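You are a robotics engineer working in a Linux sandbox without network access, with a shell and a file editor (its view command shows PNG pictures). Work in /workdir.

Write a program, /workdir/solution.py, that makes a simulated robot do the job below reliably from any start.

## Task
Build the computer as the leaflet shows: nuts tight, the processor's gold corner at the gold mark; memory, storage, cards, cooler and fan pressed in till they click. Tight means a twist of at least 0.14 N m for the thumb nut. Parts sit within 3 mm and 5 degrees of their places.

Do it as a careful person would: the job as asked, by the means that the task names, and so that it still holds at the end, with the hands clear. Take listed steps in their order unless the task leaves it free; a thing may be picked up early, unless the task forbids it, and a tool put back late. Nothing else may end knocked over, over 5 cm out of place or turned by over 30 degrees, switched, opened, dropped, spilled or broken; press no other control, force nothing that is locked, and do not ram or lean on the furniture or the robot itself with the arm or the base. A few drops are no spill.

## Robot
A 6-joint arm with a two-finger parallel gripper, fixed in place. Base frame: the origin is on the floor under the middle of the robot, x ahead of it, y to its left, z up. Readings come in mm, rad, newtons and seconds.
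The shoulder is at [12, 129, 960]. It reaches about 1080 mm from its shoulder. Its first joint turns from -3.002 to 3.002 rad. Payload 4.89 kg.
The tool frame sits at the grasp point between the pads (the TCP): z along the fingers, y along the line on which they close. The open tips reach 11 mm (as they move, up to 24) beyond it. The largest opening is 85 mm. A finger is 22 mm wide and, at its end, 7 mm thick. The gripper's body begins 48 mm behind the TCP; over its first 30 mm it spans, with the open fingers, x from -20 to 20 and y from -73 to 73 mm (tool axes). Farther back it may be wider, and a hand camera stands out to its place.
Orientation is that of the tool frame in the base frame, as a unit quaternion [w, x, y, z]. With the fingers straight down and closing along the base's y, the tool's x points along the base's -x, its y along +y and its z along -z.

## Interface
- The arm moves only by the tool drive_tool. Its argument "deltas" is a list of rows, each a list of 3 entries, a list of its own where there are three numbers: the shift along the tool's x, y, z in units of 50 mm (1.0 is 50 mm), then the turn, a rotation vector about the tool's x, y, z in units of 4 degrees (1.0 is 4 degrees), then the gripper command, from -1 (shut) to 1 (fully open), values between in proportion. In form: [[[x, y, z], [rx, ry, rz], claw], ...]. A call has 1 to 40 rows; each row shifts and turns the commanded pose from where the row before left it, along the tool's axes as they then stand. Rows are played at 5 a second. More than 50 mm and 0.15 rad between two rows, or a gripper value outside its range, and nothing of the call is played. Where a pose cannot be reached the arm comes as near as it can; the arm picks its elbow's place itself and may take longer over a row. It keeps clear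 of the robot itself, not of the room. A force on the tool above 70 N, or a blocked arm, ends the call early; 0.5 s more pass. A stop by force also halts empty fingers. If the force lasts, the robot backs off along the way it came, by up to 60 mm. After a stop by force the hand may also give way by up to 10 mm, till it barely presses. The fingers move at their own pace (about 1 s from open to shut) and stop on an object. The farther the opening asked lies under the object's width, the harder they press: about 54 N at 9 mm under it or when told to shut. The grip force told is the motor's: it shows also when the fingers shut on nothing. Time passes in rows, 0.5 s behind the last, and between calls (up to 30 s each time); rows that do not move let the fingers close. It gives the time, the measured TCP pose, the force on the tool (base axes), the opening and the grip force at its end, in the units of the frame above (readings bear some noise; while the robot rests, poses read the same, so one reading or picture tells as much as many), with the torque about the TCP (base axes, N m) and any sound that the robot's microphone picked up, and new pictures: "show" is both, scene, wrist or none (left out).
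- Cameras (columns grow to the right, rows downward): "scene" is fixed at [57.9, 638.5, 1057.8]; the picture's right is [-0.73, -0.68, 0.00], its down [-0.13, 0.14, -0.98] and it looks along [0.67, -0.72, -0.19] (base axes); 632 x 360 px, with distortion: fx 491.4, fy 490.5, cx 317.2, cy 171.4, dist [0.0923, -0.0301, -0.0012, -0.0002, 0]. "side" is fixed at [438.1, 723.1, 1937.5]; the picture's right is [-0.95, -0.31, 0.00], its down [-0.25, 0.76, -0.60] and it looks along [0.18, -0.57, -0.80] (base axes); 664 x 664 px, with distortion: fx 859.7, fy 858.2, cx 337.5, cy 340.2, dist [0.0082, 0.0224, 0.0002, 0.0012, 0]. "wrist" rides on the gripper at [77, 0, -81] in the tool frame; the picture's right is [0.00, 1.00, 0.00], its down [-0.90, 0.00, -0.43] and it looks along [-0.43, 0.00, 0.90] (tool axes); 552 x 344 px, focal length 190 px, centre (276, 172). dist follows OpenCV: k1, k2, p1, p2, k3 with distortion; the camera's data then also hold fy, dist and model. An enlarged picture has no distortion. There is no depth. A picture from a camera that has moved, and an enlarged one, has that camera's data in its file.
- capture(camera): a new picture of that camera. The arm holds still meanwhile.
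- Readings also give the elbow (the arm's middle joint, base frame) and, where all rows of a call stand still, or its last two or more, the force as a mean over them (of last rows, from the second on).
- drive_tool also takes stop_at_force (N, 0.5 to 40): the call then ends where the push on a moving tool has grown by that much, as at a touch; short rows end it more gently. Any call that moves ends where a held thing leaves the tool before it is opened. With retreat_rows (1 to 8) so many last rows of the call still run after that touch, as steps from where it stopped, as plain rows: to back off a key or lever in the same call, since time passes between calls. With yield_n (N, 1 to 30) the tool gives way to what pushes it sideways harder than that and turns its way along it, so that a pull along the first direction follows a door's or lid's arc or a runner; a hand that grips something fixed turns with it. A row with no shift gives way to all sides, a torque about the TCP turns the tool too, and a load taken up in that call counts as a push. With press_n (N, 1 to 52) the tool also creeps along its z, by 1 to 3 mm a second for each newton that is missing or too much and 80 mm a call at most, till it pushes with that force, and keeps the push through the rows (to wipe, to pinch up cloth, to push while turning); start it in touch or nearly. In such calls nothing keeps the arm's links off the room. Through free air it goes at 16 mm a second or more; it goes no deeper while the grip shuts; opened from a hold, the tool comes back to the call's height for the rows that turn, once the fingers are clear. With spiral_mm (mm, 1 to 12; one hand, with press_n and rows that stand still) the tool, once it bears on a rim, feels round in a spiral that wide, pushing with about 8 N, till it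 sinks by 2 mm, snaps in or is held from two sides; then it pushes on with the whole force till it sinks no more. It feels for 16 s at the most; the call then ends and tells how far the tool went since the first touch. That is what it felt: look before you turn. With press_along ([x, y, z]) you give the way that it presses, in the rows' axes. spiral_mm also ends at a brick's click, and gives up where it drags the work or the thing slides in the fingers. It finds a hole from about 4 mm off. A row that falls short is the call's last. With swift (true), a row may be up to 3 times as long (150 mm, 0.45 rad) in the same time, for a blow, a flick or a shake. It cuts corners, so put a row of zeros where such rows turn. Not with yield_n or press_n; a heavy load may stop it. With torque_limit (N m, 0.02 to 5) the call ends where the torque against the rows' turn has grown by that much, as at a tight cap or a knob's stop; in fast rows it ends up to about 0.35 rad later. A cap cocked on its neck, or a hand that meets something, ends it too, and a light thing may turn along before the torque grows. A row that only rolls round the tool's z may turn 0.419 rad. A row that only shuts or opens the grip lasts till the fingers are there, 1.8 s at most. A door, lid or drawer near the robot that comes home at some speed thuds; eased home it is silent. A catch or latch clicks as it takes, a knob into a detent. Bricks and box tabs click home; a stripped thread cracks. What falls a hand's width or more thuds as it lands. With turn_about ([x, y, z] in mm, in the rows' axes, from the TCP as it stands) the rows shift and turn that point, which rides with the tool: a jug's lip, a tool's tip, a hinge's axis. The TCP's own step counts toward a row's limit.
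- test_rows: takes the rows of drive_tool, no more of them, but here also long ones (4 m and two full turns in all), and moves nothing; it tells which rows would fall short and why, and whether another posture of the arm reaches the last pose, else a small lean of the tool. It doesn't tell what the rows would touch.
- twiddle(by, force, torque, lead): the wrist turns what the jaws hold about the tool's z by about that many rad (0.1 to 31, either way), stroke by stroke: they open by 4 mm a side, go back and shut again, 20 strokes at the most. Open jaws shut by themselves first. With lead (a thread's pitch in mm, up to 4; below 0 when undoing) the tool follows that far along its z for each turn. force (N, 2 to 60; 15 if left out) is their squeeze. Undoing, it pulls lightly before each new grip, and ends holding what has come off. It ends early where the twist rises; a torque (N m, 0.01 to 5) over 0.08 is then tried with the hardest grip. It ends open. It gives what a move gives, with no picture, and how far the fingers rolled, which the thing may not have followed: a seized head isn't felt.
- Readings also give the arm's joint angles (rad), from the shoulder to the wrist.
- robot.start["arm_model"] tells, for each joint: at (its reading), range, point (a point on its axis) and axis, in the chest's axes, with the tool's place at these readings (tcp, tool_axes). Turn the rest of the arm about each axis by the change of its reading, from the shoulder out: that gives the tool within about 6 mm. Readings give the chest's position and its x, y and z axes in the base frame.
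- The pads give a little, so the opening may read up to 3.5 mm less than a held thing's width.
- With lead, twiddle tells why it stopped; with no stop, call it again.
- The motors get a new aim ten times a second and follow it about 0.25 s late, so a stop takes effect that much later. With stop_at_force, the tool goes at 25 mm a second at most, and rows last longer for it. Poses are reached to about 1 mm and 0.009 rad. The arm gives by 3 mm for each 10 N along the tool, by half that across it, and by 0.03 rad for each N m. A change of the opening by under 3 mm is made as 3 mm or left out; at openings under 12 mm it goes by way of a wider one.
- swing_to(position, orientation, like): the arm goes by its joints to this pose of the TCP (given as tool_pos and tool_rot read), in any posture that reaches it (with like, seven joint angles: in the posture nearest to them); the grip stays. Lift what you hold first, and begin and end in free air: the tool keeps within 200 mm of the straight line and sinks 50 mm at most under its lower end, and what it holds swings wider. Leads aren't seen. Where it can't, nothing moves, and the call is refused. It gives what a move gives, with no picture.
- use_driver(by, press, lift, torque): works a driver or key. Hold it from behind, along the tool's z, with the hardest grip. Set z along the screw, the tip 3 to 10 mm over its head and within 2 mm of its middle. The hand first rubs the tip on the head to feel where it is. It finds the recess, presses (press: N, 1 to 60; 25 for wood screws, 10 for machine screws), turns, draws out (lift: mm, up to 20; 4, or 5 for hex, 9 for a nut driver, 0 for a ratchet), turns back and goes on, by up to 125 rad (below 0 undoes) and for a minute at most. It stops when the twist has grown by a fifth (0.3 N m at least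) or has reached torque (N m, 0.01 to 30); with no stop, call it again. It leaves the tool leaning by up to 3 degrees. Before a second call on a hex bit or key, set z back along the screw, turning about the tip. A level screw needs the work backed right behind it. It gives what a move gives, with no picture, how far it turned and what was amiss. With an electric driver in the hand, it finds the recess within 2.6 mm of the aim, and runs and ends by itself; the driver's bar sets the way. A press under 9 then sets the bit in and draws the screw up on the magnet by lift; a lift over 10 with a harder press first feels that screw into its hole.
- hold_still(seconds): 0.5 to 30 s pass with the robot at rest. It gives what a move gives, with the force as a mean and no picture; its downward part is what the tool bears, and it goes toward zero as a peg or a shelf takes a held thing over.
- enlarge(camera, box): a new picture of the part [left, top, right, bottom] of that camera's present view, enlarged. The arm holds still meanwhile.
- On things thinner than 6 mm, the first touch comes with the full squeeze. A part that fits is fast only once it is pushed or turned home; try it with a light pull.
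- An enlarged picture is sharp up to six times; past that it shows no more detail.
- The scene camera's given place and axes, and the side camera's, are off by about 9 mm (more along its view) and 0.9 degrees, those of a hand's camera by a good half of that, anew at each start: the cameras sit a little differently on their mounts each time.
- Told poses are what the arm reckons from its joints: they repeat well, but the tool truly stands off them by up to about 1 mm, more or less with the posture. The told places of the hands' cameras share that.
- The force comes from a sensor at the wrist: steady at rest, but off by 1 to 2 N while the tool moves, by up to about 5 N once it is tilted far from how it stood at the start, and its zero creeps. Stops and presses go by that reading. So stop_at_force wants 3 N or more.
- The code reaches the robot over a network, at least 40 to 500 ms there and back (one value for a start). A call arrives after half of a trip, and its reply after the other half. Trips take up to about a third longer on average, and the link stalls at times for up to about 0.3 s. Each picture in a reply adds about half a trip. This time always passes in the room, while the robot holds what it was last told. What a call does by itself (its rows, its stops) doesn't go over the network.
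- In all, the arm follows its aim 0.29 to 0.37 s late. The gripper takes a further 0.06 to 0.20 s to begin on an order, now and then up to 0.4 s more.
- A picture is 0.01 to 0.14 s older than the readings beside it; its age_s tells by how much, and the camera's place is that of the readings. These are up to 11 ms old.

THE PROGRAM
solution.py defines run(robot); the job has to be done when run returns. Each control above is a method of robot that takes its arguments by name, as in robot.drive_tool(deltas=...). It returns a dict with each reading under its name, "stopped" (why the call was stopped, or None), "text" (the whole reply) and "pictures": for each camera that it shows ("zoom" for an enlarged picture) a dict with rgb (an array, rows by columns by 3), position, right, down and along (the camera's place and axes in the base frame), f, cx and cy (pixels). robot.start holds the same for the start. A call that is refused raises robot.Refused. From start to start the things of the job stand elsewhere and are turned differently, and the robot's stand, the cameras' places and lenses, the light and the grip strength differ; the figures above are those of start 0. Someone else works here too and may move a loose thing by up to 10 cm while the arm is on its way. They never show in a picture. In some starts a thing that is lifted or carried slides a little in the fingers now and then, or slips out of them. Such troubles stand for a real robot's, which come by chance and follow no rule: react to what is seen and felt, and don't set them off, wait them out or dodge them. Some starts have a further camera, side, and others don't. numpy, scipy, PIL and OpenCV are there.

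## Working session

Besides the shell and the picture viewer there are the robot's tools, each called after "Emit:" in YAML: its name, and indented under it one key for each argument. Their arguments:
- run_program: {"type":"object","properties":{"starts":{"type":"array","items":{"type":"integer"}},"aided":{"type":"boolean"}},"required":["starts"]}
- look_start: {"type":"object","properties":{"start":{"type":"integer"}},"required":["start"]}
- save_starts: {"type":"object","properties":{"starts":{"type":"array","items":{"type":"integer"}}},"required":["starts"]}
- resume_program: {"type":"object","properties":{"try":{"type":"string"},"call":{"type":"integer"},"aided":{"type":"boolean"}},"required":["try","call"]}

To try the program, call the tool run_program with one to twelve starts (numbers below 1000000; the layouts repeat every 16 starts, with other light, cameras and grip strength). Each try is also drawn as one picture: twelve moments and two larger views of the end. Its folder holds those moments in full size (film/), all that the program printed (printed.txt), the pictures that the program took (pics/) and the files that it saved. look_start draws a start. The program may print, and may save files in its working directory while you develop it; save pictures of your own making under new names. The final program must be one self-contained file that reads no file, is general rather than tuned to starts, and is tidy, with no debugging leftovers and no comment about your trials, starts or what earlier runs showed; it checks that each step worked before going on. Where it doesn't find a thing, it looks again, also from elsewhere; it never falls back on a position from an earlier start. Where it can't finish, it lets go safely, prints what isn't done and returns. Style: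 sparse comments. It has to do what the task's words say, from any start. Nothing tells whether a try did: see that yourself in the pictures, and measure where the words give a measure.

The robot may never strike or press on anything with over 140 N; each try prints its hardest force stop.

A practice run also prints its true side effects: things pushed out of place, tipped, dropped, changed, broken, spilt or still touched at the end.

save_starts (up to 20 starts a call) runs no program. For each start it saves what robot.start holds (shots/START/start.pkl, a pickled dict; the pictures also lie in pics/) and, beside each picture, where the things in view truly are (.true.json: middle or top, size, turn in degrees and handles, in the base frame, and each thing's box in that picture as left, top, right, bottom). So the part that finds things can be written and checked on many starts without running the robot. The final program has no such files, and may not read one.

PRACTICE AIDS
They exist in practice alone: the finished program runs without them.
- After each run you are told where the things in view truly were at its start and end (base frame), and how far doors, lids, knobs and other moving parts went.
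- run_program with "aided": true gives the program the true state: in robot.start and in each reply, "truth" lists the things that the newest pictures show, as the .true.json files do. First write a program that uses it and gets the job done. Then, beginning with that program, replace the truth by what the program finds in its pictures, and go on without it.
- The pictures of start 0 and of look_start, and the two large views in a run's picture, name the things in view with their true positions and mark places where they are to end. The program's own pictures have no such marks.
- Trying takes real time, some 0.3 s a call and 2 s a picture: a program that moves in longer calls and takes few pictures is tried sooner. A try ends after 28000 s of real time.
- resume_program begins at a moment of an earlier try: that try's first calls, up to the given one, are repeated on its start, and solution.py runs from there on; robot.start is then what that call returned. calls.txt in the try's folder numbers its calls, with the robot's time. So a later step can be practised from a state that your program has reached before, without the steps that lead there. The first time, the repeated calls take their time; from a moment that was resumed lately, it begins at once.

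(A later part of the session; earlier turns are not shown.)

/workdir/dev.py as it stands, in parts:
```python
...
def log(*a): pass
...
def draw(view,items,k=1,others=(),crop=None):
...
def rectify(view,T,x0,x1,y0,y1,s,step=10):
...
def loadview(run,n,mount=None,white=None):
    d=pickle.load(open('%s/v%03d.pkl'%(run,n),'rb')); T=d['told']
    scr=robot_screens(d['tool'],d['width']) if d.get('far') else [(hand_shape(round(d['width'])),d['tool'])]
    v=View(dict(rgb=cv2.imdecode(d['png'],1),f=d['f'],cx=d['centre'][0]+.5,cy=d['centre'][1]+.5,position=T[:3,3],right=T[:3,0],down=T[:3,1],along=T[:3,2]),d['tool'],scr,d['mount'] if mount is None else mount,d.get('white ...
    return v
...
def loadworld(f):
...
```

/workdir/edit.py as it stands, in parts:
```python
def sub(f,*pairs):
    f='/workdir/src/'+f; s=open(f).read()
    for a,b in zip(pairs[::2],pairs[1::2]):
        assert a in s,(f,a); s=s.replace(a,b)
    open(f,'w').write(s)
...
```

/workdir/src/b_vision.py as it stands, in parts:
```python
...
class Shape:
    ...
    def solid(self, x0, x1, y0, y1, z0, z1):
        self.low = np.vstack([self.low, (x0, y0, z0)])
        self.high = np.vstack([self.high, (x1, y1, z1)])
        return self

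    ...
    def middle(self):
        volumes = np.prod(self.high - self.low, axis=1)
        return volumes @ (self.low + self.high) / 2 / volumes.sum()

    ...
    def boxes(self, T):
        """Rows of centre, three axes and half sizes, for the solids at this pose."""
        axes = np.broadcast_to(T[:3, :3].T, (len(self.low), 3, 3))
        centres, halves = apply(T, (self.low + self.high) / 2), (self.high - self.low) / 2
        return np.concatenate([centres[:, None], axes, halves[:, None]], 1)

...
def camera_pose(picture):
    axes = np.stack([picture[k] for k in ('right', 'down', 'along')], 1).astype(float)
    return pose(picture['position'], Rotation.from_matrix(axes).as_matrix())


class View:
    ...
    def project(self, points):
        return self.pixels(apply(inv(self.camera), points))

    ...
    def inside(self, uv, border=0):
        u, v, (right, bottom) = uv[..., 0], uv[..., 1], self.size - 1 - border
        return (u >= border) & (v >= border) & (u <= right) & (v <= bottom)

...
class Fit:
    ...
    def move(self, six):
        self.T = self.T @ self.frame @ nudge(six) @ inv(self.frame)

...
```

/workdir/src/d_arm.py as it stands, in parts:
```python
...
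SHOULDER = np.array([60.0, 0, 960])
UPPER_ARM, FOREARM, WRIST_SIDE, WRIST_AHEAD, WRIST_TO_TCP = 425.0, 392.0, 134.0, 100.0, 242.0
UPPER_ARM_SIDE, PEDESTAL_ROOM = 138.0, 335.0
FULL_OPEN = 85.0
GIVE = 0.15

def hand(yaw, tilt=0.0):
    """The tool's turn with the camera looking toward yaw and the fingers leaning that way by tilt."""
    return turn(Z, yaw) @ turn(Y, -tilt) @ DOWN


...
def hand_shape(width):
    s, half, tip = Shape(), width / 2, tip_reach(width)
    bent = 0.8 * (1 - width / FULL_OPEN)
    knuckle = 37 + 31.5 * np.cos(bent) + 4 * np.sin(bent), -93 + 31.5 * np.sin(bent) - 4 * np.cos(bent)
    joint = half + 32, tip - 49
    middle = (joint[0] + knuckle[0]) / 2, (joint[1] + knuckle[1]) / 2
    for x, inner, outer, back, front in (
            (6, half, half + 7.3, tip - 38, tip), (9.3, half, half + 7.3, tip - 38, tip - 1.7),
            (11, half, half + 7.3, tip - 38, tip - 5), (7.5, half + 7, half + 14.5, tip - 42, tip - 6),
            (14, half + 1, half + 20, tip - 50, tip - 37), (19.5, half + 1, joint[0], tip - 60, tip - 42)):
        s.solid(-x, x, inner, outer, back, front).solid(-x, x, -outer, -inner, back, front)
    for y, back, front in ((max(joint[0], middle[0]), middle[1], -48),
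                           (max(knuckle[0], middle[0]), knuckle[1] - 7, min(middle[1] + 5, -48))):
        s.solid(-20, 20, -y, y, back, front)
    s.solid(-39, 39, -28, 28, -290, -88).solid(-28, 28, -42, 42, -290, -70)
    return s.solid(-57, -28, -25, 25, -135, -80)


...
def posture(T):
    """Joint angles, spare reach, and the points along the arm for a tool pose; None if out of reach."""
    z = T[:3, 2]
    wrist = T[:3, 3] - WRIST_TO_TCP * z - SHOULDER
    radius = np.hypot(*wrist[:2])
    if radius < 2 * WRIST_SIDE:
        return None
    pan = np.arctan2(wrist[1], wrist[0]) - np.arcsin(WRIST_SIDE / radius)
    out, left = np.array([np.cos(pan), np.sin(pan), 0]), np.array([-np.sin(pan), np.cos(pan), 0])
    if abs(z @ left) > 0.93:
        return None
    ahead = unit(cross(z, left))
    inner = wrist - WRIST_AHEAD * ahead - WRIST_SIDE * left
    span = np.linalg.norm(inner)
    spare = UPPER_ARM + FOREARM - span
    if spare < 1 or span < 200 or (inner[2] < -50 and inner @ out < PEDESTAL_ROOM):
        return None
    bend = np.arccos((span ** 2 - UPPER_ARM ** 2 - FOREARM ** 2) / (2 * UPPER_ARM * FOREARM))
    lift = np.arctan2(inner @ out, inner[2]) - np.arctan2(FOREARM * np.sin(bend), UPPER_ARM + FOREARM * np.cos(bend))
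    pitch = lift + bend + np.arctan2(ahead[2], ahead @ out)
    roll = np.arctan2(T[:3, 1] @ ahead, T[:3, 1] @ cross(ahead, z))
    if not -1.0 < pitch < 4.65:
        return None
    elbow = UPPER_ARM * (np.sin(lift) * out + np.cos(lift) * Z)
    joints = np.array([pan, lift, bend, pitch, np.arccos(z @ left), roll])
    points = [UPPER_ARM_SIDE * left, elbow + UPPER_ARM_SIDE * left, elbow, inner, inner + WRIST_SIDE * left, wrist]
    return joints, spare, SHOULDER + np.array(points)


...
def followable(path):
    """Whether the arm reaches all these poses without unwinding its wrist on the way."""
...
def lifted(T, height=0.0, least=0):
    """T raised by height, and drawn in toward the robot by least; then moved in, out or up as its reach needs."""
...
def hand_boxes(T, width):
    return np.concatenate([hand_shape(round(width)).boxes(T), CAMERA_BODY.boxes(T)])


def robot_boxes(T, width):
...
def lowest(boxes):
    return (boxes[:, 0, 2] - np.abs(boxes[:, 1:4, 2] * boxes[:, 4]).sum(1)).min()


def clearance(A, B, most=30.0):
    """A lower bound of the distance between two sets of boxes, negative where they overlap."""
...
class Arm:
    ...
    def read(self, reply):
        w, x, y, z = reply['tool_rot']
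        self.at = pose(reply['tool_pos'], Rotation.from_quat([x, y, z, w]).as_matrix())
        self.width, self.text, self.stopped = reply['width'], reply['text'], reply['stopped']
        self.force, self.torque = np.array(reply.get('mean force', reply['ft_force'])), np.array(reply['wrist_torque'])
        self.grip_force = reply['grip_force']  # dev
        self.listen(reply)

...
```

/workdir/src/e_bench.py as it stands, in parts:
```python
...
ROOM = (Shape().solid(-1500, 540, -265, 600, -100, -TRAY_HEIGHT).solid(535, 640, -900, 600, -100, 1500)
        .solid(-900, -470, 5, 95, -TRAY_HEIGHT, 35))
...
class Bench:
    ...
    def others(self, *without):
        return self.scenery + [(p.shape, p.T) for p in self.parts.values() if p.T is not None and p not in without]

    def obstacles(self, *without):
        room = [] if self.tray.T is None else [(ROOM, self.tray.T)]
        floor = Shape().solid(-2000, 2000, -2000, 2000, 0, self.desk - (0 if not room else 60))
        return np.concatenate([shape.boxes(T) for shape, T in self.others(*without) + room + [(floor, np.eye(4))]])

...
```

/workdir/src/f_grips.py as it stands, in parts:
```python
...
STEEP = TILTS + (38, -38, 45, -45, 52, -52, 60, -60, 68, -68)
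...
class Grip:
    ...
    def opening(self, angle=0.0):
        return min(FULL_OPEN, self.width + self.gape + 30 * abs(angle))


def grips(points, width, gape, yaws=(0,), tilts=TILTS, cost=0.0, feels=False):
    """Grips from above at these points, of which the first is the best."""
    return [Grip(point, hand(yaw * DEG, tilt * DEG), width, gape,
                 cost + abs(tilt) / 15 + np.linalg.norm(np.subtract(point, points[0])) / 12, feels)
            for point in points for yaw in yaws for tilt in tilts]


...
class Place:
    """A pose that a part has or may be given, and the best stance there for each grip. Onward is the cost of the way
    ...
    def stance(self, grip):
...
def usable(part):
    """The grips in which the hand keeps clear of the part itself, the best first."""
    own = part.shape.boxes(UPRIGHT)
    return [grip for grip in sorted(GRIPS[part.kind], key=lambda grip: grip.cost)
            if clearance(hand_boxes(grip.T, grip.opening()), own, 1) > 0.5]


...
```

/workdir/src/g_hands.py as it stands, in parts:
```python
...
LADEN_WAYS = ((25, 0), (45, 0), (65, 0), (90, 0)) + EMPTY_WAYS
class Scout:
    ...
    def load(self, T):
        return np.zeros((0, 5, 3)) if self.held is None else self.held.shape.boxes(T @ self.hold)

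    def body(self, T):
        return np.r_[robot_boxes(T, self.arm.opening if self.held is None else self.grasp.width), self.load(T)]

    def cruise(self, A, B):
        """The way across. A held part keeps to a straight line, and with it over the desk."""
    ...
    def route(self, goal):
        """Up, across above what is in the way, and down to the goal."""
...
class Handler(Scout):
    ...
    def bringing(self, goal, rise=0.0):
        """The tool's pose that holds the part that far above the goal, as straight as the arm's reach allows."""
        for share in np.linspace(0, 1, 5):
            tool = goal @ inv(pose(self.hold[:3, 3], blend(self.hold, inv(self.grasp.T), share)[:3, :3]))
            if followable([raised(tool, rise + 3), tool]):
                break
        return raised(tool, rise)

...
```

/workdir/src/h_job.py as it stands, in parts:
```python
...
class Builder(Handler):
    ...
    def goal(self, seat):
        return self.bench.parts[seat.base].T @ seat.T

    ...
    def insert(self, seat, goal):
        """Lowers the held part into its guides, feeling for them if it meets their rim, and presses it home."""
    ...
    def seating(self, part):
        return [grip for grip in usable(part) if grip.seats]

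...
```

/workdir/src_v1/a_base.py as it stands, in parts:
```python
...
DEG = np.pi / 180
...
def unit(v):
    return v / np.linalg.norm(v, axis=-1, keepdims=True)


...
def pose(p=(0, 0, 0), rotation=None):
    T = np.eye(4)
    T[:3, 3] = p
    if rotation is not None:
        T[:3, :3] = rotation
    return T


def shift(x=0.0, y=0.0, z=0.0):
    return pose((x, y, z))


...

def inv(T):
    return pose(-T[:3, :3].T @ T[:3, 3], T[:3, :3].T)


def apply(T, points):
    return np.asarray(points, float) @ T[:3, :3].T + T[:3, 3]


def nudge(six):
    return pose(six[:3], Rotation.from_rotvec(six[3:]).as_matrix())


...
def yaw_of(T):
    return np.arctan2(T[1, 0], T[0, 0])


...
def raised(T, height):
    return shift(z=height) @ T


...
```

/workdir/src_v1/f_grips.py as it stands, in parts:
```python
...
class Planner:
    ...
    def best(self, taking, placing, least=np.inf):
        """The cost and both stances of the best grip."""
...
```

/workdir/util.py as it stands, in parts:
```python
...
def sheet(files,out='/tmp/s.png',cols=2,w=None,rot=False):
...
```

```bash
cd /workdir; grep -n "^1513\|^1512\| 1513 " runs/022_start32/calls.txt | cut -c1-300; grep -h -o "the arm would[a-z' ]*\|row [0-9]*: [a-z' ]*" runs/02[02]_start*/log.txt | sed 's/row [0-9]*: //' | sort | uniq -c; python3 - <<'E'
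from dev import *
import dev,re
dev.say=print
def cp(s,word,k=0):
    run='runs/022_start%d'%s
    n=[int(l.split()[2]) for l in open(run+'/log.txt') if l.startswith('== checkpoint') and word in l][k]
    d=pickle.load(open(run+'/cp%03d.pkl'%n,'rb')); d['views']=[]; d['part']='tray'; pickle.dump(d,open('/tmp/cp.pkl','wb'))
    return loadworld('/tmp/cp.pkl')[0]
b=cp(32,'mishap cooler'); p=posture(b.arm.at); print(p[0],p[1],p[2].round(),b.arm.at.round(2))
b=cp(47,'mishap power'); part=b.held; print({n:p.middle.round() for n,p in b.bench.parts.items() if p.T is not None and p.kind in('fan','network card','graphics card','drive','memory stick','cooler')})
g=b.goal(b.seats[-1]); print([ (n,round(clearance(b.body(b.bringing(g,32)),p.shape.boxes(p.T)),1)) for n,p in b.bench.parts.items() if p.T is not None and p is not part], clearance(b.body(b.arm.aim),b.bench.obstacles(part)))
b=cp(36,'mishap memory stick 1'); part=b.bench.parts['memory stick 1']
T=pose((838.8,-334.2,794.4),(part.T@hand(0))[:3,:3])
for S in part.alike: print([(n,round(c,1)) for n,p in b.bench.parts.items() if p.T is not None for c in [clearance(robot_boxes(pose((838.8,-334.2,794.4),(part.T@S@hand(0))[:3,:3]),15),p.shape.boxes(p.T))] if c<25])
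ims=[loadview('runs/022_start36',n).rgb for n in (359,361,365)]+[loadview('runs/022_start37',1311).rgb]
sheet(ims,'/tmp/a.png',2)
E
```

```text
1512:1512 2367.5 s drive_tool
1513:1513 2373.1 s drive_tool
    117 it sank and bears again
      2 the arm was blocked 
     13 the arm would meet the robot's body
     18 the force on the tool passed its limit at 
     28 the held thing left the tool
     11 the torque grew by the amount asked
    868 touch
[0.83 0.71 1.95 3.55 2.72 0.59] 359.2589199019259 [[ -41.   94.  960.]
 [ 147.  298. 1281.]
 [ 248.  204. 1281.]
 [ 370.  336.  933.]
 [ 271.  427.  933.]
 [ 314.  474. 1010.]] [[ -0.26   0.38   0.89 528.6 ]
 [  0.05   0.92  -0.38 380.4 ]
 [ -0.96  -0.06  -0.26 946.5 ]
 [  0.     0.     0.     1.  ]]
{'fan': array([750., 111., 779.]), 'memory stick 1': array([ 745., -133.,  782.]), 'memory stick 2': array([ 745., -170.,  777.]), 'network card': array([641., -29., 763.]), 'graphics card': array([654., -91., 805.]), 'drive': array([ 721., -312.,  785.]), 'cooler': array([752., -84., 834.])}
[('tray', np.float64(16.0)), ('rack', 30.0), ('mainboard', np.float64(23.8)), ('pad', 30.0), ('processor', 30.0), ('storage module', 30.0), ('fan', 30.0), ('memory stick 1', 30.0), ('memory stick 2', 30.0), ('network card', 30.0), ('graphics card', 30.0), ('drive', np.float64(24.5)), ('nut 1', 30.0), ('spacer 1', 30.0), ('nut 2', np.float64(23.8)), ('spacer 2', 30.0), ('nut 3', np.float64(23.8)), ('spacer 3', 30.0), ('nut 4', 30.0), ('spacer 4', 30.0), ('cooler', 30.0)] 3.841316443553012
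[('rack', np.float64(23.0)), ('power supply', np.float64(4.5)), ('memory stick 1', np.float64(3.9)), ('memory stick 2', np.float64(15.4))]
[('rack', np.float64(23.0)), ('power supply', np.float64(4.5)), ('memory stick 1', np.float64(3.9)), ('memory stick 2', np.float64(15.4))]
```

View /tmp/a.png

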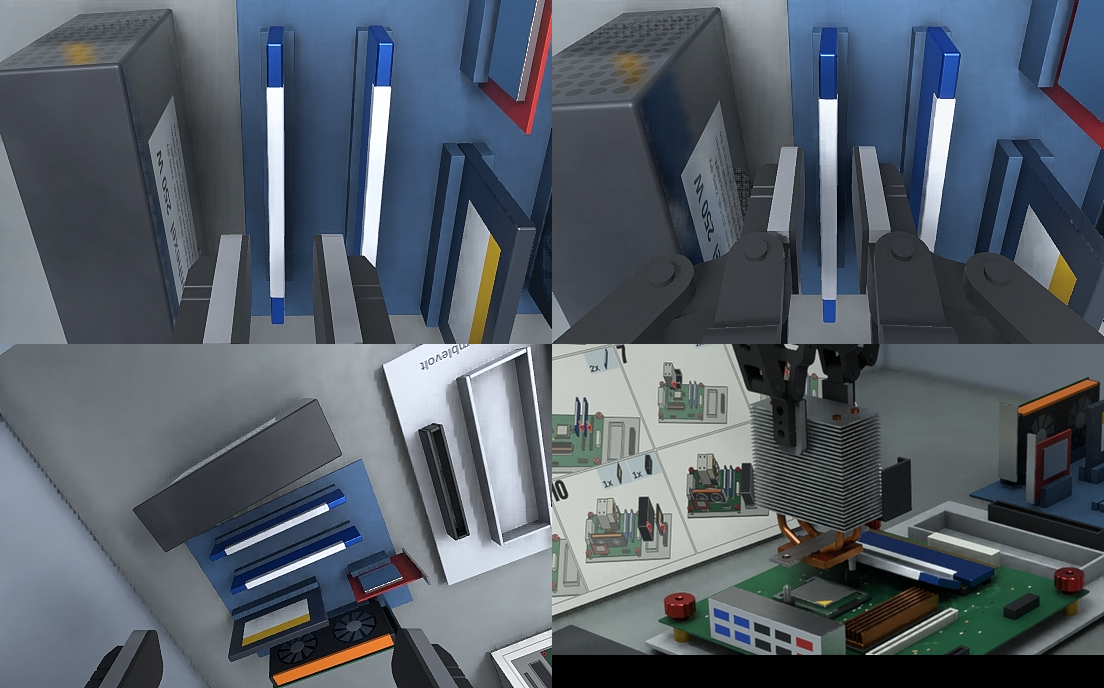

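```bash
cd /workdir; cat >> dev.py <<'E'
import re
def cp(s,word,k=0,batch='022'):
    run='runs/%s_start%d'%(batch,s)
    n=[int(l.split()[2]) for l in open(run+'/log.txt') if l.startswith('== checkpoint') and word in l][k]
    d=pickle.load(open(run+'/cp%03d.pkl'%n,'rb')); d['views']=[]; d['part']='tray'; pickle.dump(d,open('/tmp/cp.pkl','wb'))
    return loadworld('/tmp/cp.pkl')[0]
E
python3 - <<'E'
from dev import *
import dev,re
dev.say=print
b=cp(47,'taken power'); part=b.held; S=b.seats[-1]; g=b.goal(S)
print(posture(b.arm.aim)[0], b.grasp.label)
for A in part.alike:
    goal=lifted(b.bringing(g@A,32)); print('goal',posture(goal)[0],goal[:3,3])
    try: b.route(goal)
    except Failed as e:
        start=b.arm.aim; obstacles=b.bench.obstacles(part)
        for h,pull in LADEN_WAYS[2:7]:
            tops=[lifted(T,max(0,740+h-lowest(b.body(T)))) for T in (start,goal)]; ends=[lifted(T,0,pull) for T in tops]; ac=b.cruise(*ends)
            print(h,pull,followable(ac),min(clearance(b.load(T),obstacles) for T in ac),min(clearance(b.body(T),obstacles) for T in ac))
print('---- storage 44')
b=cp(44,'mishap storage'); part=b.bench.parts['storage module']; print(part.T.round(2))
S=[s for s in b.seats if s.name==part.name][0]; ob=b.bench.obstacles(part)
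goal=Place(part,b.goal(S),ob,S.depth+16,b.seating(part)); here=Place(part,part.T,ob)
print('goal',sum(goal.stance(g).cost<np.inf for g in usable(part)),'here',sum(here.stance(g).cost<np.inf for g in usable(part)),len(usable(part)))
print([(n,round(clearance(part.shape.boxes(part.T),p.shape.boxes(p.T),120))) for n,p in b.bench.parts.items() if p.T is not None and p is not part and clearance(part.shape.boxes(part.T),p.shape.boxes(p.T),120)<100])
g=usable(part)[0]
for A in part.alike:
    for nm,T in (('here',part.T),('goal',b.goal(S))):
        tool=T@A@g.T; p=posture(tool); print(nm,p and (p[0],p[1]),[(n,round(c,1)) for n,q in b.bench.parts.items() if q.T is not None and q is not part for c in [clearance(robot_boxes(tool,30),q.shape.boxes(q.T))] if c<6])
E
```

```text
[-0.97  0.83  1.17  2.    1.57  0.49] ([0, 0, 66], [0.0, 0.0, -1.0], 'x')
goal [-0.56  0.65  1.45  2.09  1.57 -0.58] [ 719.88 -256.93  861.33]
route None None -99
65 0 True -14.635734650751985 -14.635734650751985
90 0 True 10.33230838035989 10.33230838035989
125 0 True 22.95300430341763 22.95300430341763
165 0 True 22.900787002284687 22.900787002284687
165 70 True 30.0 30.0
goal [-0.56  0.65  1.45  2.09  1.58  2.56] [ 719.83 -256.72  861.33]
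route None None -99
65 0 True -14.670563822835163 -14.670563822835163
90 0 True 10.305735715639273 10.305735715639273
125 0 True 24.886387177995218 24.886387177995218
165 0 True 24.834169420858217 24.834169420858217
165 70 True 30.0 30.0
---- storage 44
[[  -0.77   -0.63    0.    207.34]
 [   0.63   -0.77   -0.   -821.96]
 [   0.     -0.      1.    739.99]
 [   0.      0.      0.      1.  ]]
goal 77 here 0 243
[('rack', 10), ('memory stick 1', 50), ('memory stick 2', 46), ('graphics card', 35), ('drive', 18)]
here (array([-1.55,  1.05,  0.95,  2.  ,  1.57,  2.27]), np.float64(91.01112562000742)) [('rack', np.float64(-0.7)), ('drive', np.float64(-12.8))]
goal (array([-0.97,  0.54,  1.86,  2.4 ,  1.57,  1.39]), np.float64(327.3565166074485)) [('mainboard', np.float64(-1.0))]
here (array([-1.55,  1.05,  0.95,  2.  ,  1.57, -0.87]), np.float64(91.01112562000742)) [('rack', np.float64(-0.7)), ('drive', np.float64(-12.8))]
goal (array([-0.97,  0.54,  1.86,  2.4 ,  1.57, -1.75]), np.float64(327.3565166074485)) [('mainboard', np.float64(-1.0))]
```

```bash
cd /workdir; python3 - <<'E'
from dev import *
import re
def selfd(T):
    p=posture(T)
    if p is None: return None
    pts=p[2]; out=[]
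    for a,b in ((pts[2],pts[3]),(pts[0],pts[1])):
        P=apply(T,[(0,0,-z) for z in (170,130,90,50)]+[(85,0,-100)])
        t=np.clip((P-a)@(b-a)/((b-a)@(b-a)),0,1); d=np.linalg.norm(P-a-t[:,None]*(b-a),axis=1); out+=[d[:4].min(),d[4]]
    return out+[p[0][4],p[0][3]]
R=[]
for f in glob.glob('runs/022_start*/cp*.pkl')+glob.glob('runs/022_start*/h*.pkl')[::2]:
    d=pickle.load(open(f,'rb')); s=selfd(d['arm']['at'])
    if s: R.append(s)
R=np.array(R); 
for k in range(4): print(k,R[np.argsort(R[:,k])[:9:2]].round(1).tolist())
for f in glob.glob('runs/02[02]_start*/log.txt'):
    for l in open(f):
        if "robot's body" in l: print(f[5:16],l[:60],re.findall('short by.*',l)); break
print(selfd(cp(32,'mishap cooler').arm.at),selfd(cp(32,'mishap fan',2).arm.at))
E
```

```text
0 [[112.3, 111.9, 444.5, 506.5, 2.8, 3.0], [112.4, 111.8, 444.1, 506.2, 2.8, 3.1], [112.4, 111.8, 444.0, 506.2, 2.8, 3.1], [112.7, 112.1, 433.2, 489.1, 2.8, 3.1], [114.6, 109.1, 399.1, 479.9, 2.7, 3.5]]
1 [[132.0, 61.3, 492.2, 454.1, 2.4, 1.4], [132.8, 62.1, 496.1, 455.5, 2.4, 1.5], [138.6, 72.0, 487.1, 436.9, 2.4, 1.4], [150.9, 96.6, 480.3, 434.4, 2.1, 1.3], [114.6, 109.1, 399.1, 479.9, 2.7, 3.5]]
2 [[186.7, 220.3, 336.1, 445.9, 1.2, 4.4], [149.9, 203.8, 365.3, 410.1, 2.2, 3.3], [181.9, 189.3, 396.4, 334.7, 1.6, 2.6], [114.8, 109.2, 397.8, 478.5, 2.7, 3.5], [114.9, 110.0, 399.4, 480.0, 2.7, 3.5]]
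3 [[199.4, 212.5, 387.8, 326.0, 1.2, 0.8], [182.3, 201.9, 399.8, 338.2, 1.6, 2.6], [177.9, 173.8, 429.5, 351.7, 1.6, 1.0], [181.9, 205.7, 415.8, 357.7, 1.6, 2.6], [144.0, 79.6, 416.5, 370.0, 2.3, 0.8]]
022_start32   #1513 2373.1 n26 at [528.6 380.4 946.5] e [  3.4  -1.2 137 ['short by 5.0 mm and 0.017 rad)']
020_start28   #271 564.0 n30 at [ 434.3 -147.8  969.7] e [ -8.2  -1.1 16 []
020_start16   #255 533.9 n23 at [628.4 254.8 939.4] e [122.6   0.2 148.3 []
[np.float64(114.62432144712888), np.float64(108.07778983033283), np.float64(396.92093465770193), np.float64(477.87394312599196), np.float64(2.7178489262318393), np.float64(3.548527195067467)] [np.float64(112.42165634666775), np.float64(111.81610327830104), np.float64(444.05180440614566), np.float64(506.24700331033324), np.float64(2.7603885171362945), np.float64(3.053940301235491)]
```

```bash
cd /workdir; python3 - <<'E'
from dev import *
import dev,re
b=cp(47,'taken power'); part=b.held; S=b.seats[-1]; g=b.goal(S)
goal=lifted(b.bringing(g,32)); start=b.arm.aim
for nm,T0 in (('start',start),('goal',goal)):
  for h in (0,20,50,100): print(nm,h,[(n,round(c,1)) for n,q in b.bench.parts.items() if q.T is not None and q is not part for c in [clearance(b.body(raised(T0,h)),q.shape.boxes(q.T))] if c<10], round(clearance(b.body(raised(T0,h)),ROOM.boxes(b.bench.tray.T)),1))
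b=cp(44,'mishap storage'); part=b.bench.parts['storage module']
from collections import Counter
for g in usable(part):
    if abs(g.T[0,1])>.9 and g.T[2,2]<-0.3:
        tool=raised(part.T@g.T,1.5*g.feels); p=posture(tool)
        print(g.label,g.feels,p and (p[0][5].round(1),round(p[1])),[(n,round(c,1)) for n,q in b.bench.parts.items() if q.T is not None and q is not part for c in [clearance(np.r_[hand_boxes(tool,85),hand_boxes(tool,g.width)],q.shape.boxes(q.T))] if c<3])
run='runs/022_start44'
ims=[]
for f in sorted(glob.glob(run+'/v0[012]*.pkl')):
    v=loadview(run,int(f[-7:-4])); 
    if v.inside(v.project(part.middle[None]),30).all(): ims.append(draw(v,[(part.shape,part.T)],1.5))
sheet(ims[-2:],'/tmp/a.png',2)
E
```

```text
start 0 [] 3.8
start 20 [] 3.8
start 50 [] 3.8
start 100 [] 3.7
goal 0 [] 30.0
goal 20 [] 30.0
goal 50 [] 30.0
goal 100 [] 30.0
([0, 0, 14], [0.0, 0.0, -1.0], 'x') False (np.float64(0.7), 92) []
([0, 2, 13], [-0.0, -0.9, -0.5], 'x') True None []
([0, 2, 13], [-0.0, -0.9, -0.5], 'x') True None []
([0, 2, 13], [-0.0, -0.7, -0.7], 'x') True None []
([0, 2, 13], [-0.0, -0.7, -0.7], 'x') True None []
([0, 2, 13], [-0.0, -0.5, -0.9], 'x') True None []
([0, 2, 13], [-0.0, -0.5, -0.9], 'x') True None []
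([0, 2, 12], [-0.0, -0.3, -1.0], 'x') True (np.float64(-2.5), 45) []
([0, 2, 12], [-0.0, -0.3, -1.0], 'x') True (np.float64(0.6), 45) []
([0, 0, 11], [-0.0, -0.0, -1.0], 'x') True (np.float64(-2.4), 92) []
([0, 0, 11], [-0.0, -0.0, -1.0], 'x') True (np.float64(0.7), 92) []
([0, -2, 12], [0.0, 0.3, -1.0], 'x') True (np.float64(-2.4), 132) [('drive', np.float64(-8.6))]
([0, -2, 12], [0.0, 0.3, -1.0], 'x') True (np.float64(0.7), 132) [('drive', np.float64(-8.6))]
([0, -2, 13], [0.0, 0.5, -0.9], 'x') True (np.float64(-2.4), 161) [('graphics card', np.float64(-11.7)), ('drive', np.float64(-24.5))]
([0, -2, 13], [0.0, 0.5, -0.9], 'x') True (np.float64(0.7), 161) [('graphics card', np.float64(-11.7)), ('drive', np.float64(-24.5))]
([0, -2, 13], [0.0, 0.7, -0.7], 'x') True (np.float64(-2.5), 174) [('memory stick 2', np.float64(2.1)), ('graphics card', np.float64(-25.4)), ('drive', np.float64(-36.1))]
([0, -2, 13], [0.0, 0.7, -0.7], 'x') True (np.float64(0.7), 174) [('rack', np.float64(-12.7)), ('memory stick 2', np.float64(2.1)), ('network card', np.float64(-4.7)), ('graphics card', np.float64(-25.4)), ('drive', np.float64(-36.1))]
([0, -2, 13], [0.0, 0.9, -0.5], 'x') True (np.float64(-2.6), 164) [('rack', np.float64(-11.4)), ('memory stick 2', np.float64(-13.0)), ('network card', np.float64(-0.8)), ('graphics card', np.float64(-30.0)), ('drive', np.float64(-43.7))]
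([0, -2, 13], [0.0, 0.9, -0.5], 'x') True (np.float64(0.6), 164) [('rack', np.float64(-22.9)), ('memory stick 2', np.float64(-13.0)), ('network card', np.float64(-0.8)), ('graphics card', np.float64(-30.0)), ('drive', np.float64(-43.7))]
([0, 0, 14], [0.0, 0.1, -1.0], 'x') False (np.float64(0.7), 114) [('drive', np.float64(0.9))]
([0, 0, 14], [-0.0, -0.1, -1.0], 'x') False (np.float64(0.7), 68) []
([0, 0, 14], [0.0, 0.3, -1.0], 'x') False (np.float64(0.7), 131) [('drive', np.float64(-7.8))]
([0, 0, 14], [-0.0, -0.3, -1.0], 'x') False (np.float64(0.6), 46) []
([0, 0, 14], [0.0, 0.4, -0.9], 'x') False (np.float64(0.7), 146) [('graphics card', np.float64(-0.6)), ('drive', np.float64(-14.9))]
([0, 0, 14], [-0.0, -0.4, -0.9], 'x') False (np.float64(0.6), 23) []
([0, 0, 14], [0.0, 0.5, -0.9], 'x') False (np.float64(0.7), 160) [('graphics card', np.float64(-10.4)), ('drive', np.float64(-23.1))]
([0, 0, 14], [-0.0, -0.5, -0.9], 'x') False None []
```

View /tmp/a.png

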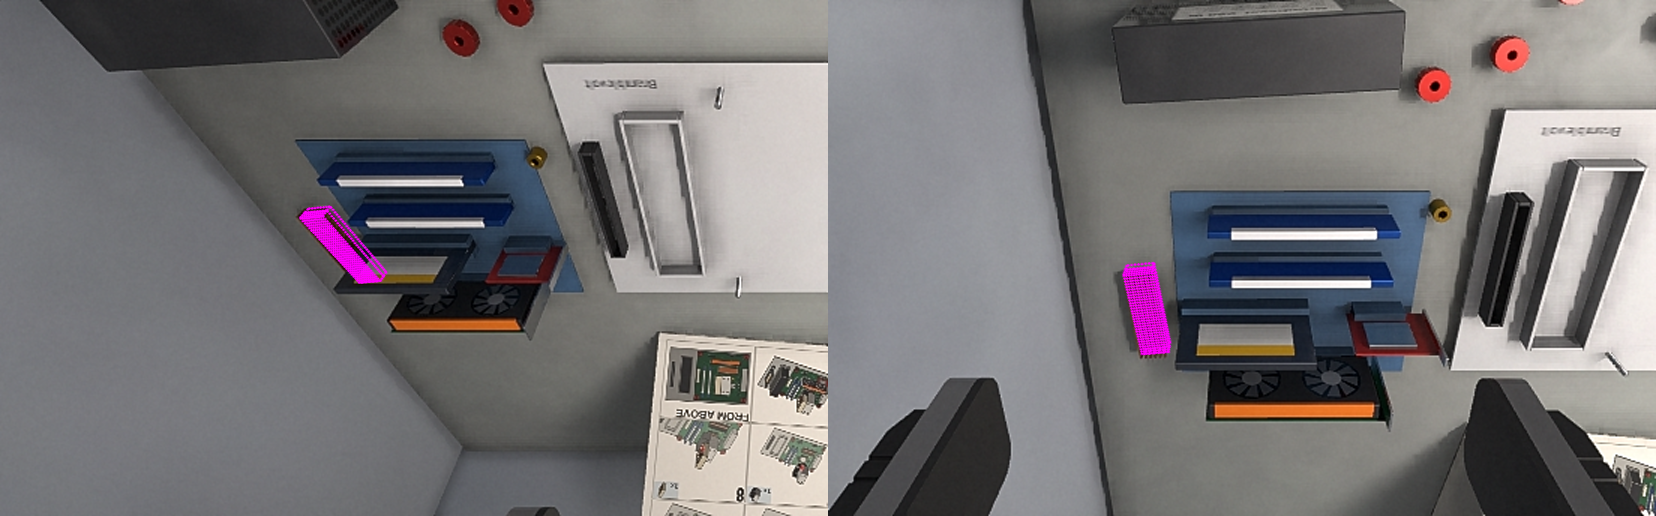

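```bash
cd /workdir; grep -A12 "^START storage" runs/020_start28/log.txt | cut -c1-150 | grep -v view; python3 - <<'E'
from dev import *
import dev,re
ims=[]
for s in (32,34,36,37,38,39,41,42,43,44,45,47):
    b=cp(s,'surveyed'); t,r=b.bench.tray.T,b.bench.rack.T; l=b.bench.scenery[0][1]
    print(s,'tray',t[:2,3].round(),round(yaw_of(t)/DEG,1),'rack',r[:2,3].round(),round(yaw_of(r)/DEG,1),'tray in rack',(inv(r)@t)[:2,3].round(),'leaflet',(inv(r)@l)[:2,3].round())
    if s in (32,44,47,38):
        run='runs/022_start%d'%s; best=None
        for f in sorted(glob.glob(run+'/v0[012]*.pkl')):
            v=loadview(run,int(f[-7:-4])); F=r@shift(z=740-r[2,3]); c=v.inside(v.project(apply(F,[(x,y,0) for x in (150,200,250) for y in range(-300,200,20)]))).sum()*v.f**.3
            if best is None or c>best[0]: best=c,v
        ims.append(rectify(best[1],F,50,300,-350,150,1.5,50))
sheet(ims,'/tmp/a.png',4)
E
```

```text
START storage module
PLAN storage module None inf True 133
FAILED storage module Failed('found no way to grip the storage module')
== checkpoint 174 failed cpu 107
  #175 402.9 n1 at [ 643.2 -440.1  877.4] e [ 0.1  0.2 -0.4] [ 4 -1 -2] F [ 0.7 -0.3  0.3] M [0.05 0.12 0.02] w 32.3 g 0  
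START processor
PLAN processor (((0, 0, 11.9), 0, 0), 0) 0.6 True 0
route 125 0 13.0
  #176 410.7 n35 at [ 514.  -196.8  872.7] e [0.3 0.1 0.2] [-2 -1  1] F [ 1.  -0.6  0.3] M [0.07 0.18 0.03] w 41.2 g 0  
confirm processor [-1.1  -0.08 -0.37  0.   -0.   -0.  ] sup 1.00 q 0.97 464
  #178 414.7 n15 at [ 512.4 -196.3  806.7] e [-0.2  0.7 -0.4] [-2 -1  4] F [ 0.7 -0.2  0.2] M [0.02 0.14 0.02] w 41.2 g 0 {'stop_at_force': 5} 
32 tray [822. -55.] -90.0 rack [ 857. -414.] -89.9 tray in rack [-360.  -34.] leaflet [-306.  186.]
34 tray [ 873. -155.] -90.0 rack [ 908. -515.] -89.8 tray in rack [-360.  -34.] leaflet [-219.  160.]
36 tray [872.  -5.] -90.0 rack [ 907. -364.] -89.9 tray in rack [-360.  -34.] leaflet [-368.  186.]
37 tray [ 722. -106.] -90.1 rack [ 757. -466.] -89.9 tray in rack [-360.  -34.] leaflet [-347.  164.]
38 tray [923. -56.] -90.1 rack [ 958. -416.] -89.8 tray in rack [-360.  -34.] leaflet [-236.  120.]
39 tray [722. -57.] -90.1 rack [ 756. -417.] -90.0 tray in rack [-360.  -35.] leaflet [-276.  182.]
41 tray [ 823. -155.] -90.0 rack [ 858. -515.] -89.8 tray in rack [-360.  -34.] leaflet [-236.  167.]
42 tray [721.  -5.] -90.0 rack [ 756. -365.] -89.8 tray in rack [-360.  -34.] leaflet [-193.  139.]
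43 tray [ 722. -155.] -90.1 rack [ 756. -515.] -89.9 tray in rack [-360.  -34.] leaflet [-281.  154.]
44 tray [ 506. -444.] -135.0 rack [ 277. -723.] -134.9 tray in rack [-360.  -34.] leaflet [-370.  176.]
45 tray [ 872. -105.] -90.0 rack [ 906. -465.] -89.9 tray in rack [-360.  -34.] leaflet [-199.  146.]
47 tray [ 721. -105.] -90.1 rack [ 756. -465.] -89.9 tray in rack [-360.  -34.] leaflet [-280.  146.]
```

View /tmp/a.png

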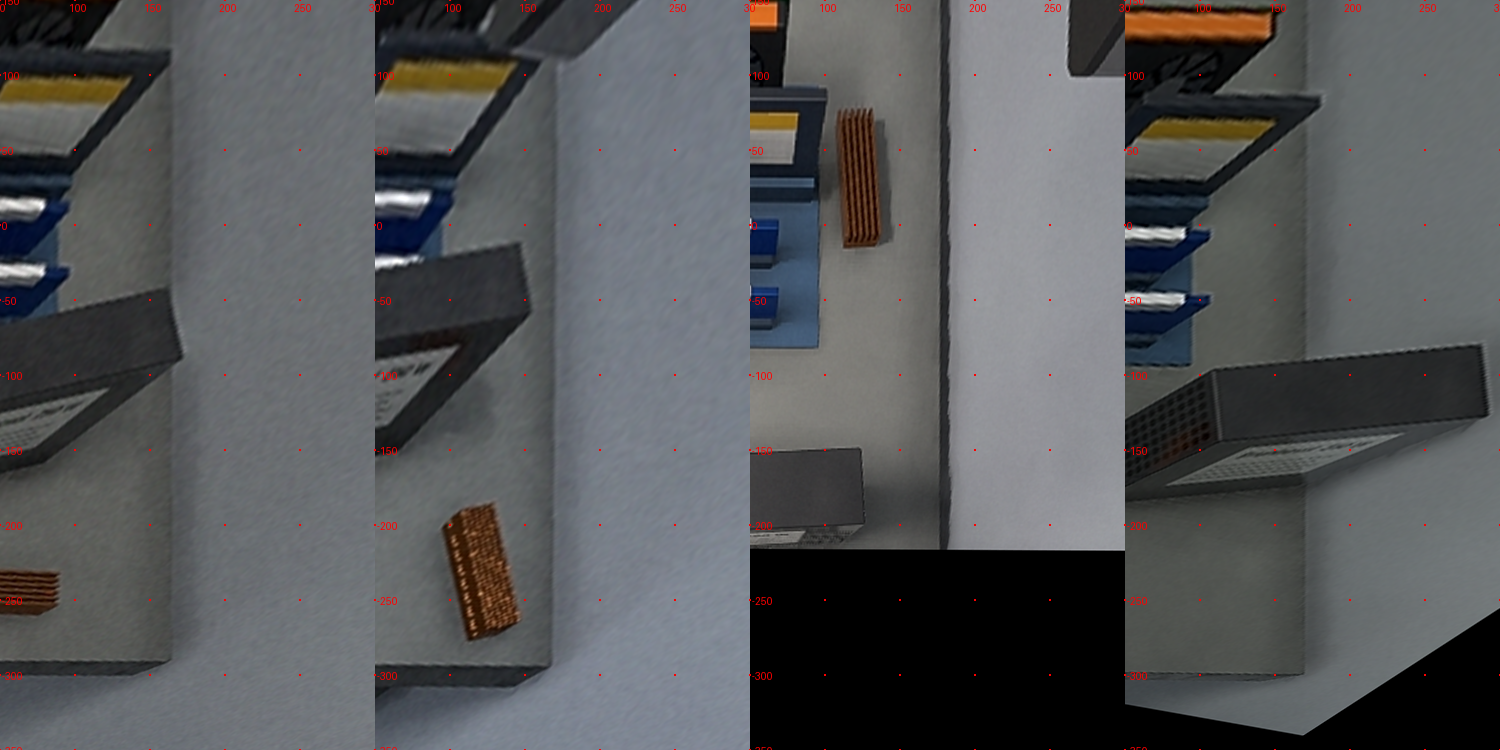

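```bash
cd /workdir; cp -r src src_v2; python3 - <<'E'
from edit import *
sub('d_arm.py','''    bent = 0.8 * (1 - width / FULL_OPEN)
    knuckle = 37 + 31.5 * np.cos(bent) + 4 * np.sin(bent), -93 + 31.5 * np.sin(bent) - 4 * np.cos(bent)
    joint = half + 32, tip - 49
    middle = (joint[0] + knuckle[0]) / 2, (joint[1] + knuckle[1]) / 2
    for x, inner, outer, back, front in (
            (6, half, half + 7.3, tip - 38, tip), (9.3, half, half + 7.3, tip - 38, tip - 1.7),
            (11, half, half + 7.3, tip - 38, tip - 5), (7.5, half + 7, half + 14.5, tip - 42, tip - 6),
            (14, half + 1, half + 20, tip - 50, tip - 37), (19.5, half + 1, joint[0], tip - 60, tip - 42)):
        s.solid(-x, x, inner, outer, back, front).solid(-x, x, -outer, -inner, back, front)
    for y, back, front in ((max(joint[0], middle[0]), middle[1], -48),
                           (max(knuckle[0], middle[0]), knuckle[1] - 7, min(middle[1] + 5, -48))):
        s.solid(-20, 20, -y, y, back, front)
    s.solid(-39''','''    bent = 0.8 * (1 - width / FULL_OPEN)
    knuckle = 37 + 31.5 * np.cos(bent) + 4 * np.sin(bent), -93 + 31.5 * np.sin(bent) - 4 * np.cos(bent)
    link = np.linspace((half + 33, tip - 52), knuckle, 4)
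    solids = [(6, 0, 7.3, 38, 0), (9.3, 0, 7.3, 38, 1.7), (11, 0, 7.3, 38, 5), (7.5, 7, 14.5, 42, 6),
              (14, 1, 20, 50, 37), (19.5, 1, 33, 52, 42)]
    solids += [(19.5, 1, max(a[0], b[0]) - half, tip - b[1] + 6, tip - a[1]) for a, b in zip(link, link[1:])]
    for x, inner, outer, back, front in solids:
        for side in (-1, 1):
            s.solid(-x, x, *sorted((side * (half + inner), side * (half + outer))), tip - back, tip - front)
    s.solid(-20, 20, -half - 1, half + 1, -100, -48)
    s.solid(-39''')
sub('d_arm.py','''    elbow = UPPER_ARM * (np.sin(lift) * out + np.cos(lift) * Z)
''','''    elbow = UPPER_ARM * (np.sin(lift) * out + np.cos(lift) * Z)
    spots, forearm = apply(T, HAND_SPOTS) - SHOULDER - elbow, (inner - elbow) / FOREARM
    if np.any(np.linalg.norm(spots - np.clip(spots @ forearm, 0, FOREARM)[:, None] * forearm, axis=1) < FOREARM_ROOM):
        return None
''')
sub('d_arm.py','''FULL_OPEN = 85.0
''','''HAND_SPOTS = np.array([(0, 0, -170), (0, 0, -120), (0, 0, -70), (85, 0, -100)])
FOREARM_ROOM = np.array([123, 123, 123, 85])
FULL_OPEN = 85.0
''')
sub('a_base.py','''def inv(T):''','''def rigid(T):
    return pose(T[:3, 3], Rotation.from_matrix(T[:3, :3]).as_matrix())


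def inv(T):''')
sub('b_vision.py','''self.T = self.T @ self.frame @ nudge(six) @ inv(self.frame)''','''self.T = rigid(self.T @ self.frame @ nudge(six) @ inv(self.frame))''')
sub('b_vision.py','''    axes = np.stack([picture[k] for k in ('right', 'down', 'along')], 1).astype(float)
    return pose(picture['position'], Rotation.from_matrix(axes).as_matrix())''','''    return rigid(pose(picture['position'], np.stack([picture[k] for k in ('right', 'down', 'along')], 1)))''')
E
python3 - <<'E'
from dev import *
import dev,re
b=cp(44,'mishap storage'); part=b.bench.parts['storage module']; things=np.concatenate([s.boxes(T) for s,T in b.bench.others(part)])
back=inv(b.bench.tray.T)
def wall(T):
    p=posture(T)[2]; q=apply(back,p); d=unit(q[4]-q[3]); e=unit(q[5]-q[4])
    caps=max((q[3]-20*d)[0],(q[4]-10*e)[0],q[5][0])+40
    return round(caps), round(535-clearance(robot_boxes(T,30),ROOM.boxes(b.bench.tray.T)[1:2],200))
G=grips([(x,0,17) for x in (0,20,-20,34,-34)],21.8,8,tilts=STEEP)+grips([(0,0,14)],79.8,6,(90,),tilts=(0,4,-4,8,-8))
for g in G:
    tool=part.T@g.T
    if posture(tool) is None: tool=part.T@part.alike[1]@g.T
    if posture(tool) is None: continue
    c=clearance(np.r_[hand_boxes(tool,g.opening()),hand_boxes(tool,g.width)],things)
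    if c>-1: print(g.label,round(c,1),wall(tool),round(posture(tool)[1]))
E
```

```text
([0, 0, 17], [0.6, 0.0, -0.8], 'y') -0.7 (551, 580) 199
([0, 0, 17], [-0.6, 0.0, -0.8], 'y') -0.7 (551, 580) 199
([0, 0, 17], [0.7, 0.0, -0.7], 'y') -0.6 (551, 581) 209
([0, 0, 17], [-0.7, 0.0, -0.7], 'y') -0.6 (551, 581) 209
([0, 0, 17], [0.8, 0.0, -0.6], 'y') -0.5 (551, 582) 214
([0, 0, 17], [-0.8, 0.0, -0.6], 'y') -0.5 (551, 582) 214
([0, 0, 17], [0.9, 0.0, -0.5], 'y') -0.4 (554, 585) 213
([0, 0, 17], [-0.9, 0.0, -0.5], 'y') -0.4 (554, 585) 213
([20, 0, 17], [-0.1, 0.0, -1.0], 'y') 1.5 (557, 580) 133
([20, 0, 17], [-0.3, 0.0, -1.0], 'y') 2.0 (554, 580) 155
([20, 0, 17], [-0.4, 0.0, -0.9], 'y') 1.9 (552, 579) 176
([20, 0, 17], [-0.5, 0.0, -0.9], 'y') 1.9 (550, 579) 196
([20, 0, 17], [-0.6, 0.0, -0.8], 'y') 2.1 (549, 578) 213
([20, 0, 17], [-0.7, 0.0, -0.7], 'y') 3.0 (548, 578) 223
([20, 0, 17], [-0.8, 0.0, -0.6], 'y') 1.0 (548, 580) 228
([20, 0, 17], [-0.9, 0.0, -0.5], 'y') 1.0 (550, 583) 227
([-20, 0, 17], [0.4, 0.0, -0.9], 'y') 1.9 (552, 579) 176
([-20, 0, 17], [0.5, 0.0, -0.9], 'y') 1.9 (550, 579) 196
([-20, 0, 17], [0.6, 0.0, -0.8], 'y') 2.1 (549, 578) 213
([-20, 0, 17], [0.7, 0.0, -0.7], 'y') 3.0 (548, 578) 223
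([-20, 0, 17], [0.8, 0.0, -0.6], 'y') 1.0 (548, 580) 228
([-20, 0, 17], [0.9, 0.0, -0.5], 'y') 1.0 (550, 583) 227
([34, 0, 17], [0.0, 0.0, -1.0], 'y') 4.9 (558, 580) 117
([34, 0, 17], [0.1, 0.0, -1.0], 'y') 2.8 (561, 580) 89
([34, 0, 17], [-0.1, 0.0, -1.0], 'y') 7.1 (555, 580) 143
([34, 0, 17], [-0.3, 0.0, -1.0], 'y') 6.6 (553, 579) 165
([34, 0, 17], [-0.4, 0.0, -0.9], 'y') 6.2 (551, 578) 186
([34, 0, 17], [-0.5, 0.0, -0.9], 'y') 5.9 (548, 578) 206
([34, 0, 17], [-0.6, 0.0, -0.8], 'y') 5.7 (546, 577) 222
([34, 0, 17], [-0.7, 0.0, -0.7], 'y') 5.5 (545, 578) 232
([34, 0, 17], [-0.8, 0.0, -0.6], 'y') 4.6 (545, 581) 238
([-34, 0, 17], [0.4, 0.0, -0.9], 'y') 6.2 (551, 578) 186
([-34, 0, 17], [0.5, 0.0, -0.9], 'y') 5.9 (548, 578) 206
([-34, 0, 17], [0.6, 0.0, -0.8], 'y') 5.7 (546, 577) 222
([-34, 0, 17], [0.7, 0.0, -0.7], 'y') 5.5 (545, 578) 232
([-34, 0, 17], [0.8, 0.0, -0.6], 'y') 4.6 (545, 581) 238
([0, 0, 14], [0.0, 0.0, -1.0], 'x') 8.6 (560, 580) 92
([0, 0, 14], [0.0, 0.1, -1.0], 'x') 5.2 (546, 566) 103
([0, 0, 14], [-0.0, -0.1, -1.0], 'x') 8.5 (575, 595) 80
([0, 0, 14], [0.0, 0.1, -1.0], 'x') 0.9 (532, 552) 114
([0, 0, 14], [-0.0, -0.1, -1.0], 'x') 8.7 (590, 609) 68
```

```bash
cd /workdir; python3 - <<'E'
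import glob,re
for run in sorted(glob.glob('runs/02[02]_start*')):
    L=open(run+'/log.txt').read().split('\n'); tg=0; cur=''; last=None
    for i,l in enumerate(L):
        if l.startswith('START'): cur=l[6:]
        m=re.match(r'  #(\d+) ([\d.]+) n(\d+) at \[(.*?)\].* w ([\d.]+) g (\d+)',l)
        if m:
            if last and int(last.group(6))<10 and int(m.group(6))>30: tg=float(m.group(2)); pg=m.group(4)
            if 'left the tool' in l: print(run[5:].replace('_start','/'),cur[:14],'dt %.1f'%(float(m.group(2))-tg),'from',re.sub(' +',' ',pg),'at',re.sub(' +',' ',m.group(4)),'w',m.group(5),'thud'*('thud' in l))
            last=m
E
python3 - <<'E'
import sys; sys.path.insert(0,'/workdir')
from dev import *
ims=[]
for s,w in ((42,'mishap graphics'),(43,'mishap drive'),(45,'mishap memory stick 2'),(34,'mishap graphics'),(38,'mishap graphics'),(43,'mishap fan')):
    run='runs/022_start%d'%s; L=open(run+'/log.txt').read().split('\n')
    i=[k for k,l in enumerate(L) if l.startswith('MISHAP '+w[7:]) and 'slipped' in l][0]; n=int(L[i+1].split()[2])
    fs=sorted((int(re.findall(r'/f(\d+)\.pkl',f)[0]),f) for f in glob.glob(run+'/f*.pkl')); f=[f for m,f in fs if m>n][0]
    b,views,part=loadworld(f); im=views[1].rgb.copy(); cv2.putText(im,'%d %s'%(s,w[7:]),(5,20),0,0.7,(255,0,0),2); ims.append(im)
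sheet(ims,'/tmp/a.png',3)
E
```

```text
020/21 processor dt 3.3 from 553. 74.3 776.3 at 668.2 0.1 896.7 w 0.0 thud
020/21 fan dt 6.0 from 574.8 325.9 756.3 at 752.6 -39.2 951.4 w 18.5 thud
020/22 spacer 4 dt 4.1 from 695.4 189.3 765.7 at 940.1 104.1 903.7 w 0.0 thud
020/24 processor dt 4.5 from 551.9 25. 776.6 at  757.1 -134.7 830.4 w 0.0 
020/28 mainboard dt 2.0 from  671.7 -318.8 775.7 at  671.4 -318.9 795.8 w 0.0 
020/28 memory stick 2 dt 3.4 from  255.8 -703.4 789.5 at  298.3 -677.7 911.1 w 0.0 
020/29 spacer 2 dt 4.7 from 719.4 14.9 766.7 at  776.6 -205.1 832.5 w 0.0 thud
020/29 memory stick 1 dt 3.8 from  838.5 -464.6 787.6 at  863.2 -382.8 909.7 w 0.0 thud
020/30 fan dt 3.9 from 711. 234.2 804.8 at 792.3 118.6 973.1 w 13.3 thud
020/30 network card dt 1.6 from  873.3 -349.7 808.5 at  873.3 -349.6 828.5 w 0.0 
022/34 processor dt 24.8 from 688.4 25.2 777.2 at  907.9 -134.5 844.3 w 0.0 
022/34 processor dt 0.0 from  905.8 -133.5 798.2 at  905.8 -133.5 798.2 w 0.0 
022/34 processor dt 0.0 from  917.5 -135.5 798.2 at  917.5 -135.5 798.2 w 0.0 
022/34 processor dt 0.0 from  928.5 -136.5 798.1 at  928.5 -136.5 798.1 w 0.0 
022/34 processor dt 0.0 from  924.3 -136.1 798.3 at  924.3 -136.1 798.3 w 0.0 
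022/34 processor dt 0.0 from  921.8 -136.5 798.2 at  921.8 -136.5 798.2 w 0.0 
022/34 processor dt 0.0 from  927.3 -136.7 798.3 at  927.3 -136.7 798.3 w 0.0 
022/34 processor dt 3.1 from  928.1 -134.4 795.5 at  929.2 -136. 829.3 w 0.0 
022/34 processor dt 4.5 from  929.9 -133.9 795.6 at  927.6 -138.2 811.5 w 0.0 
022/34 graphics card dt 3.4 from  967.3 -480.7 820.8 at  965.3 -479.2 911.2 w 0.0 
022/36 network card dt 0.0 from 920.5 -93.2 901.6 at 920.5 -93.2 901.6 w 29.1 
022/38 graphics card dt 3.4 from 1014.4 -378.2 820.8 at 1006.3 -376.6 903.5 w 0.0 
022/38 graphics card dt 1.8 from 1015. -380.2 822.5 at 1013. -380.6 853.4 w 0.0 
022/42 graphics card dt 3.8 from  820.9 -354.6 816.2 at  820.6 -354.4 977.9 w 0.0 thud
022/43 fan dt 100.2 from 754.4 58.9 804.1 at 752.9 60.8 826.5 w 43.2 thud
022/43 drive dt 1.7 from  774.8 -555. 815.6 at  775.1 -554.9 847.9 w 0.0 
022/45 storage module dt 3.0 from 832.8 94.1 771.2 at 832.4 94.3 861.1 w 0.0 
022/45 memory stick 2 dt 1.8 from  878.2 -462.2 788.1 at  876.9 -462.1 819.5 w 0.0 
```

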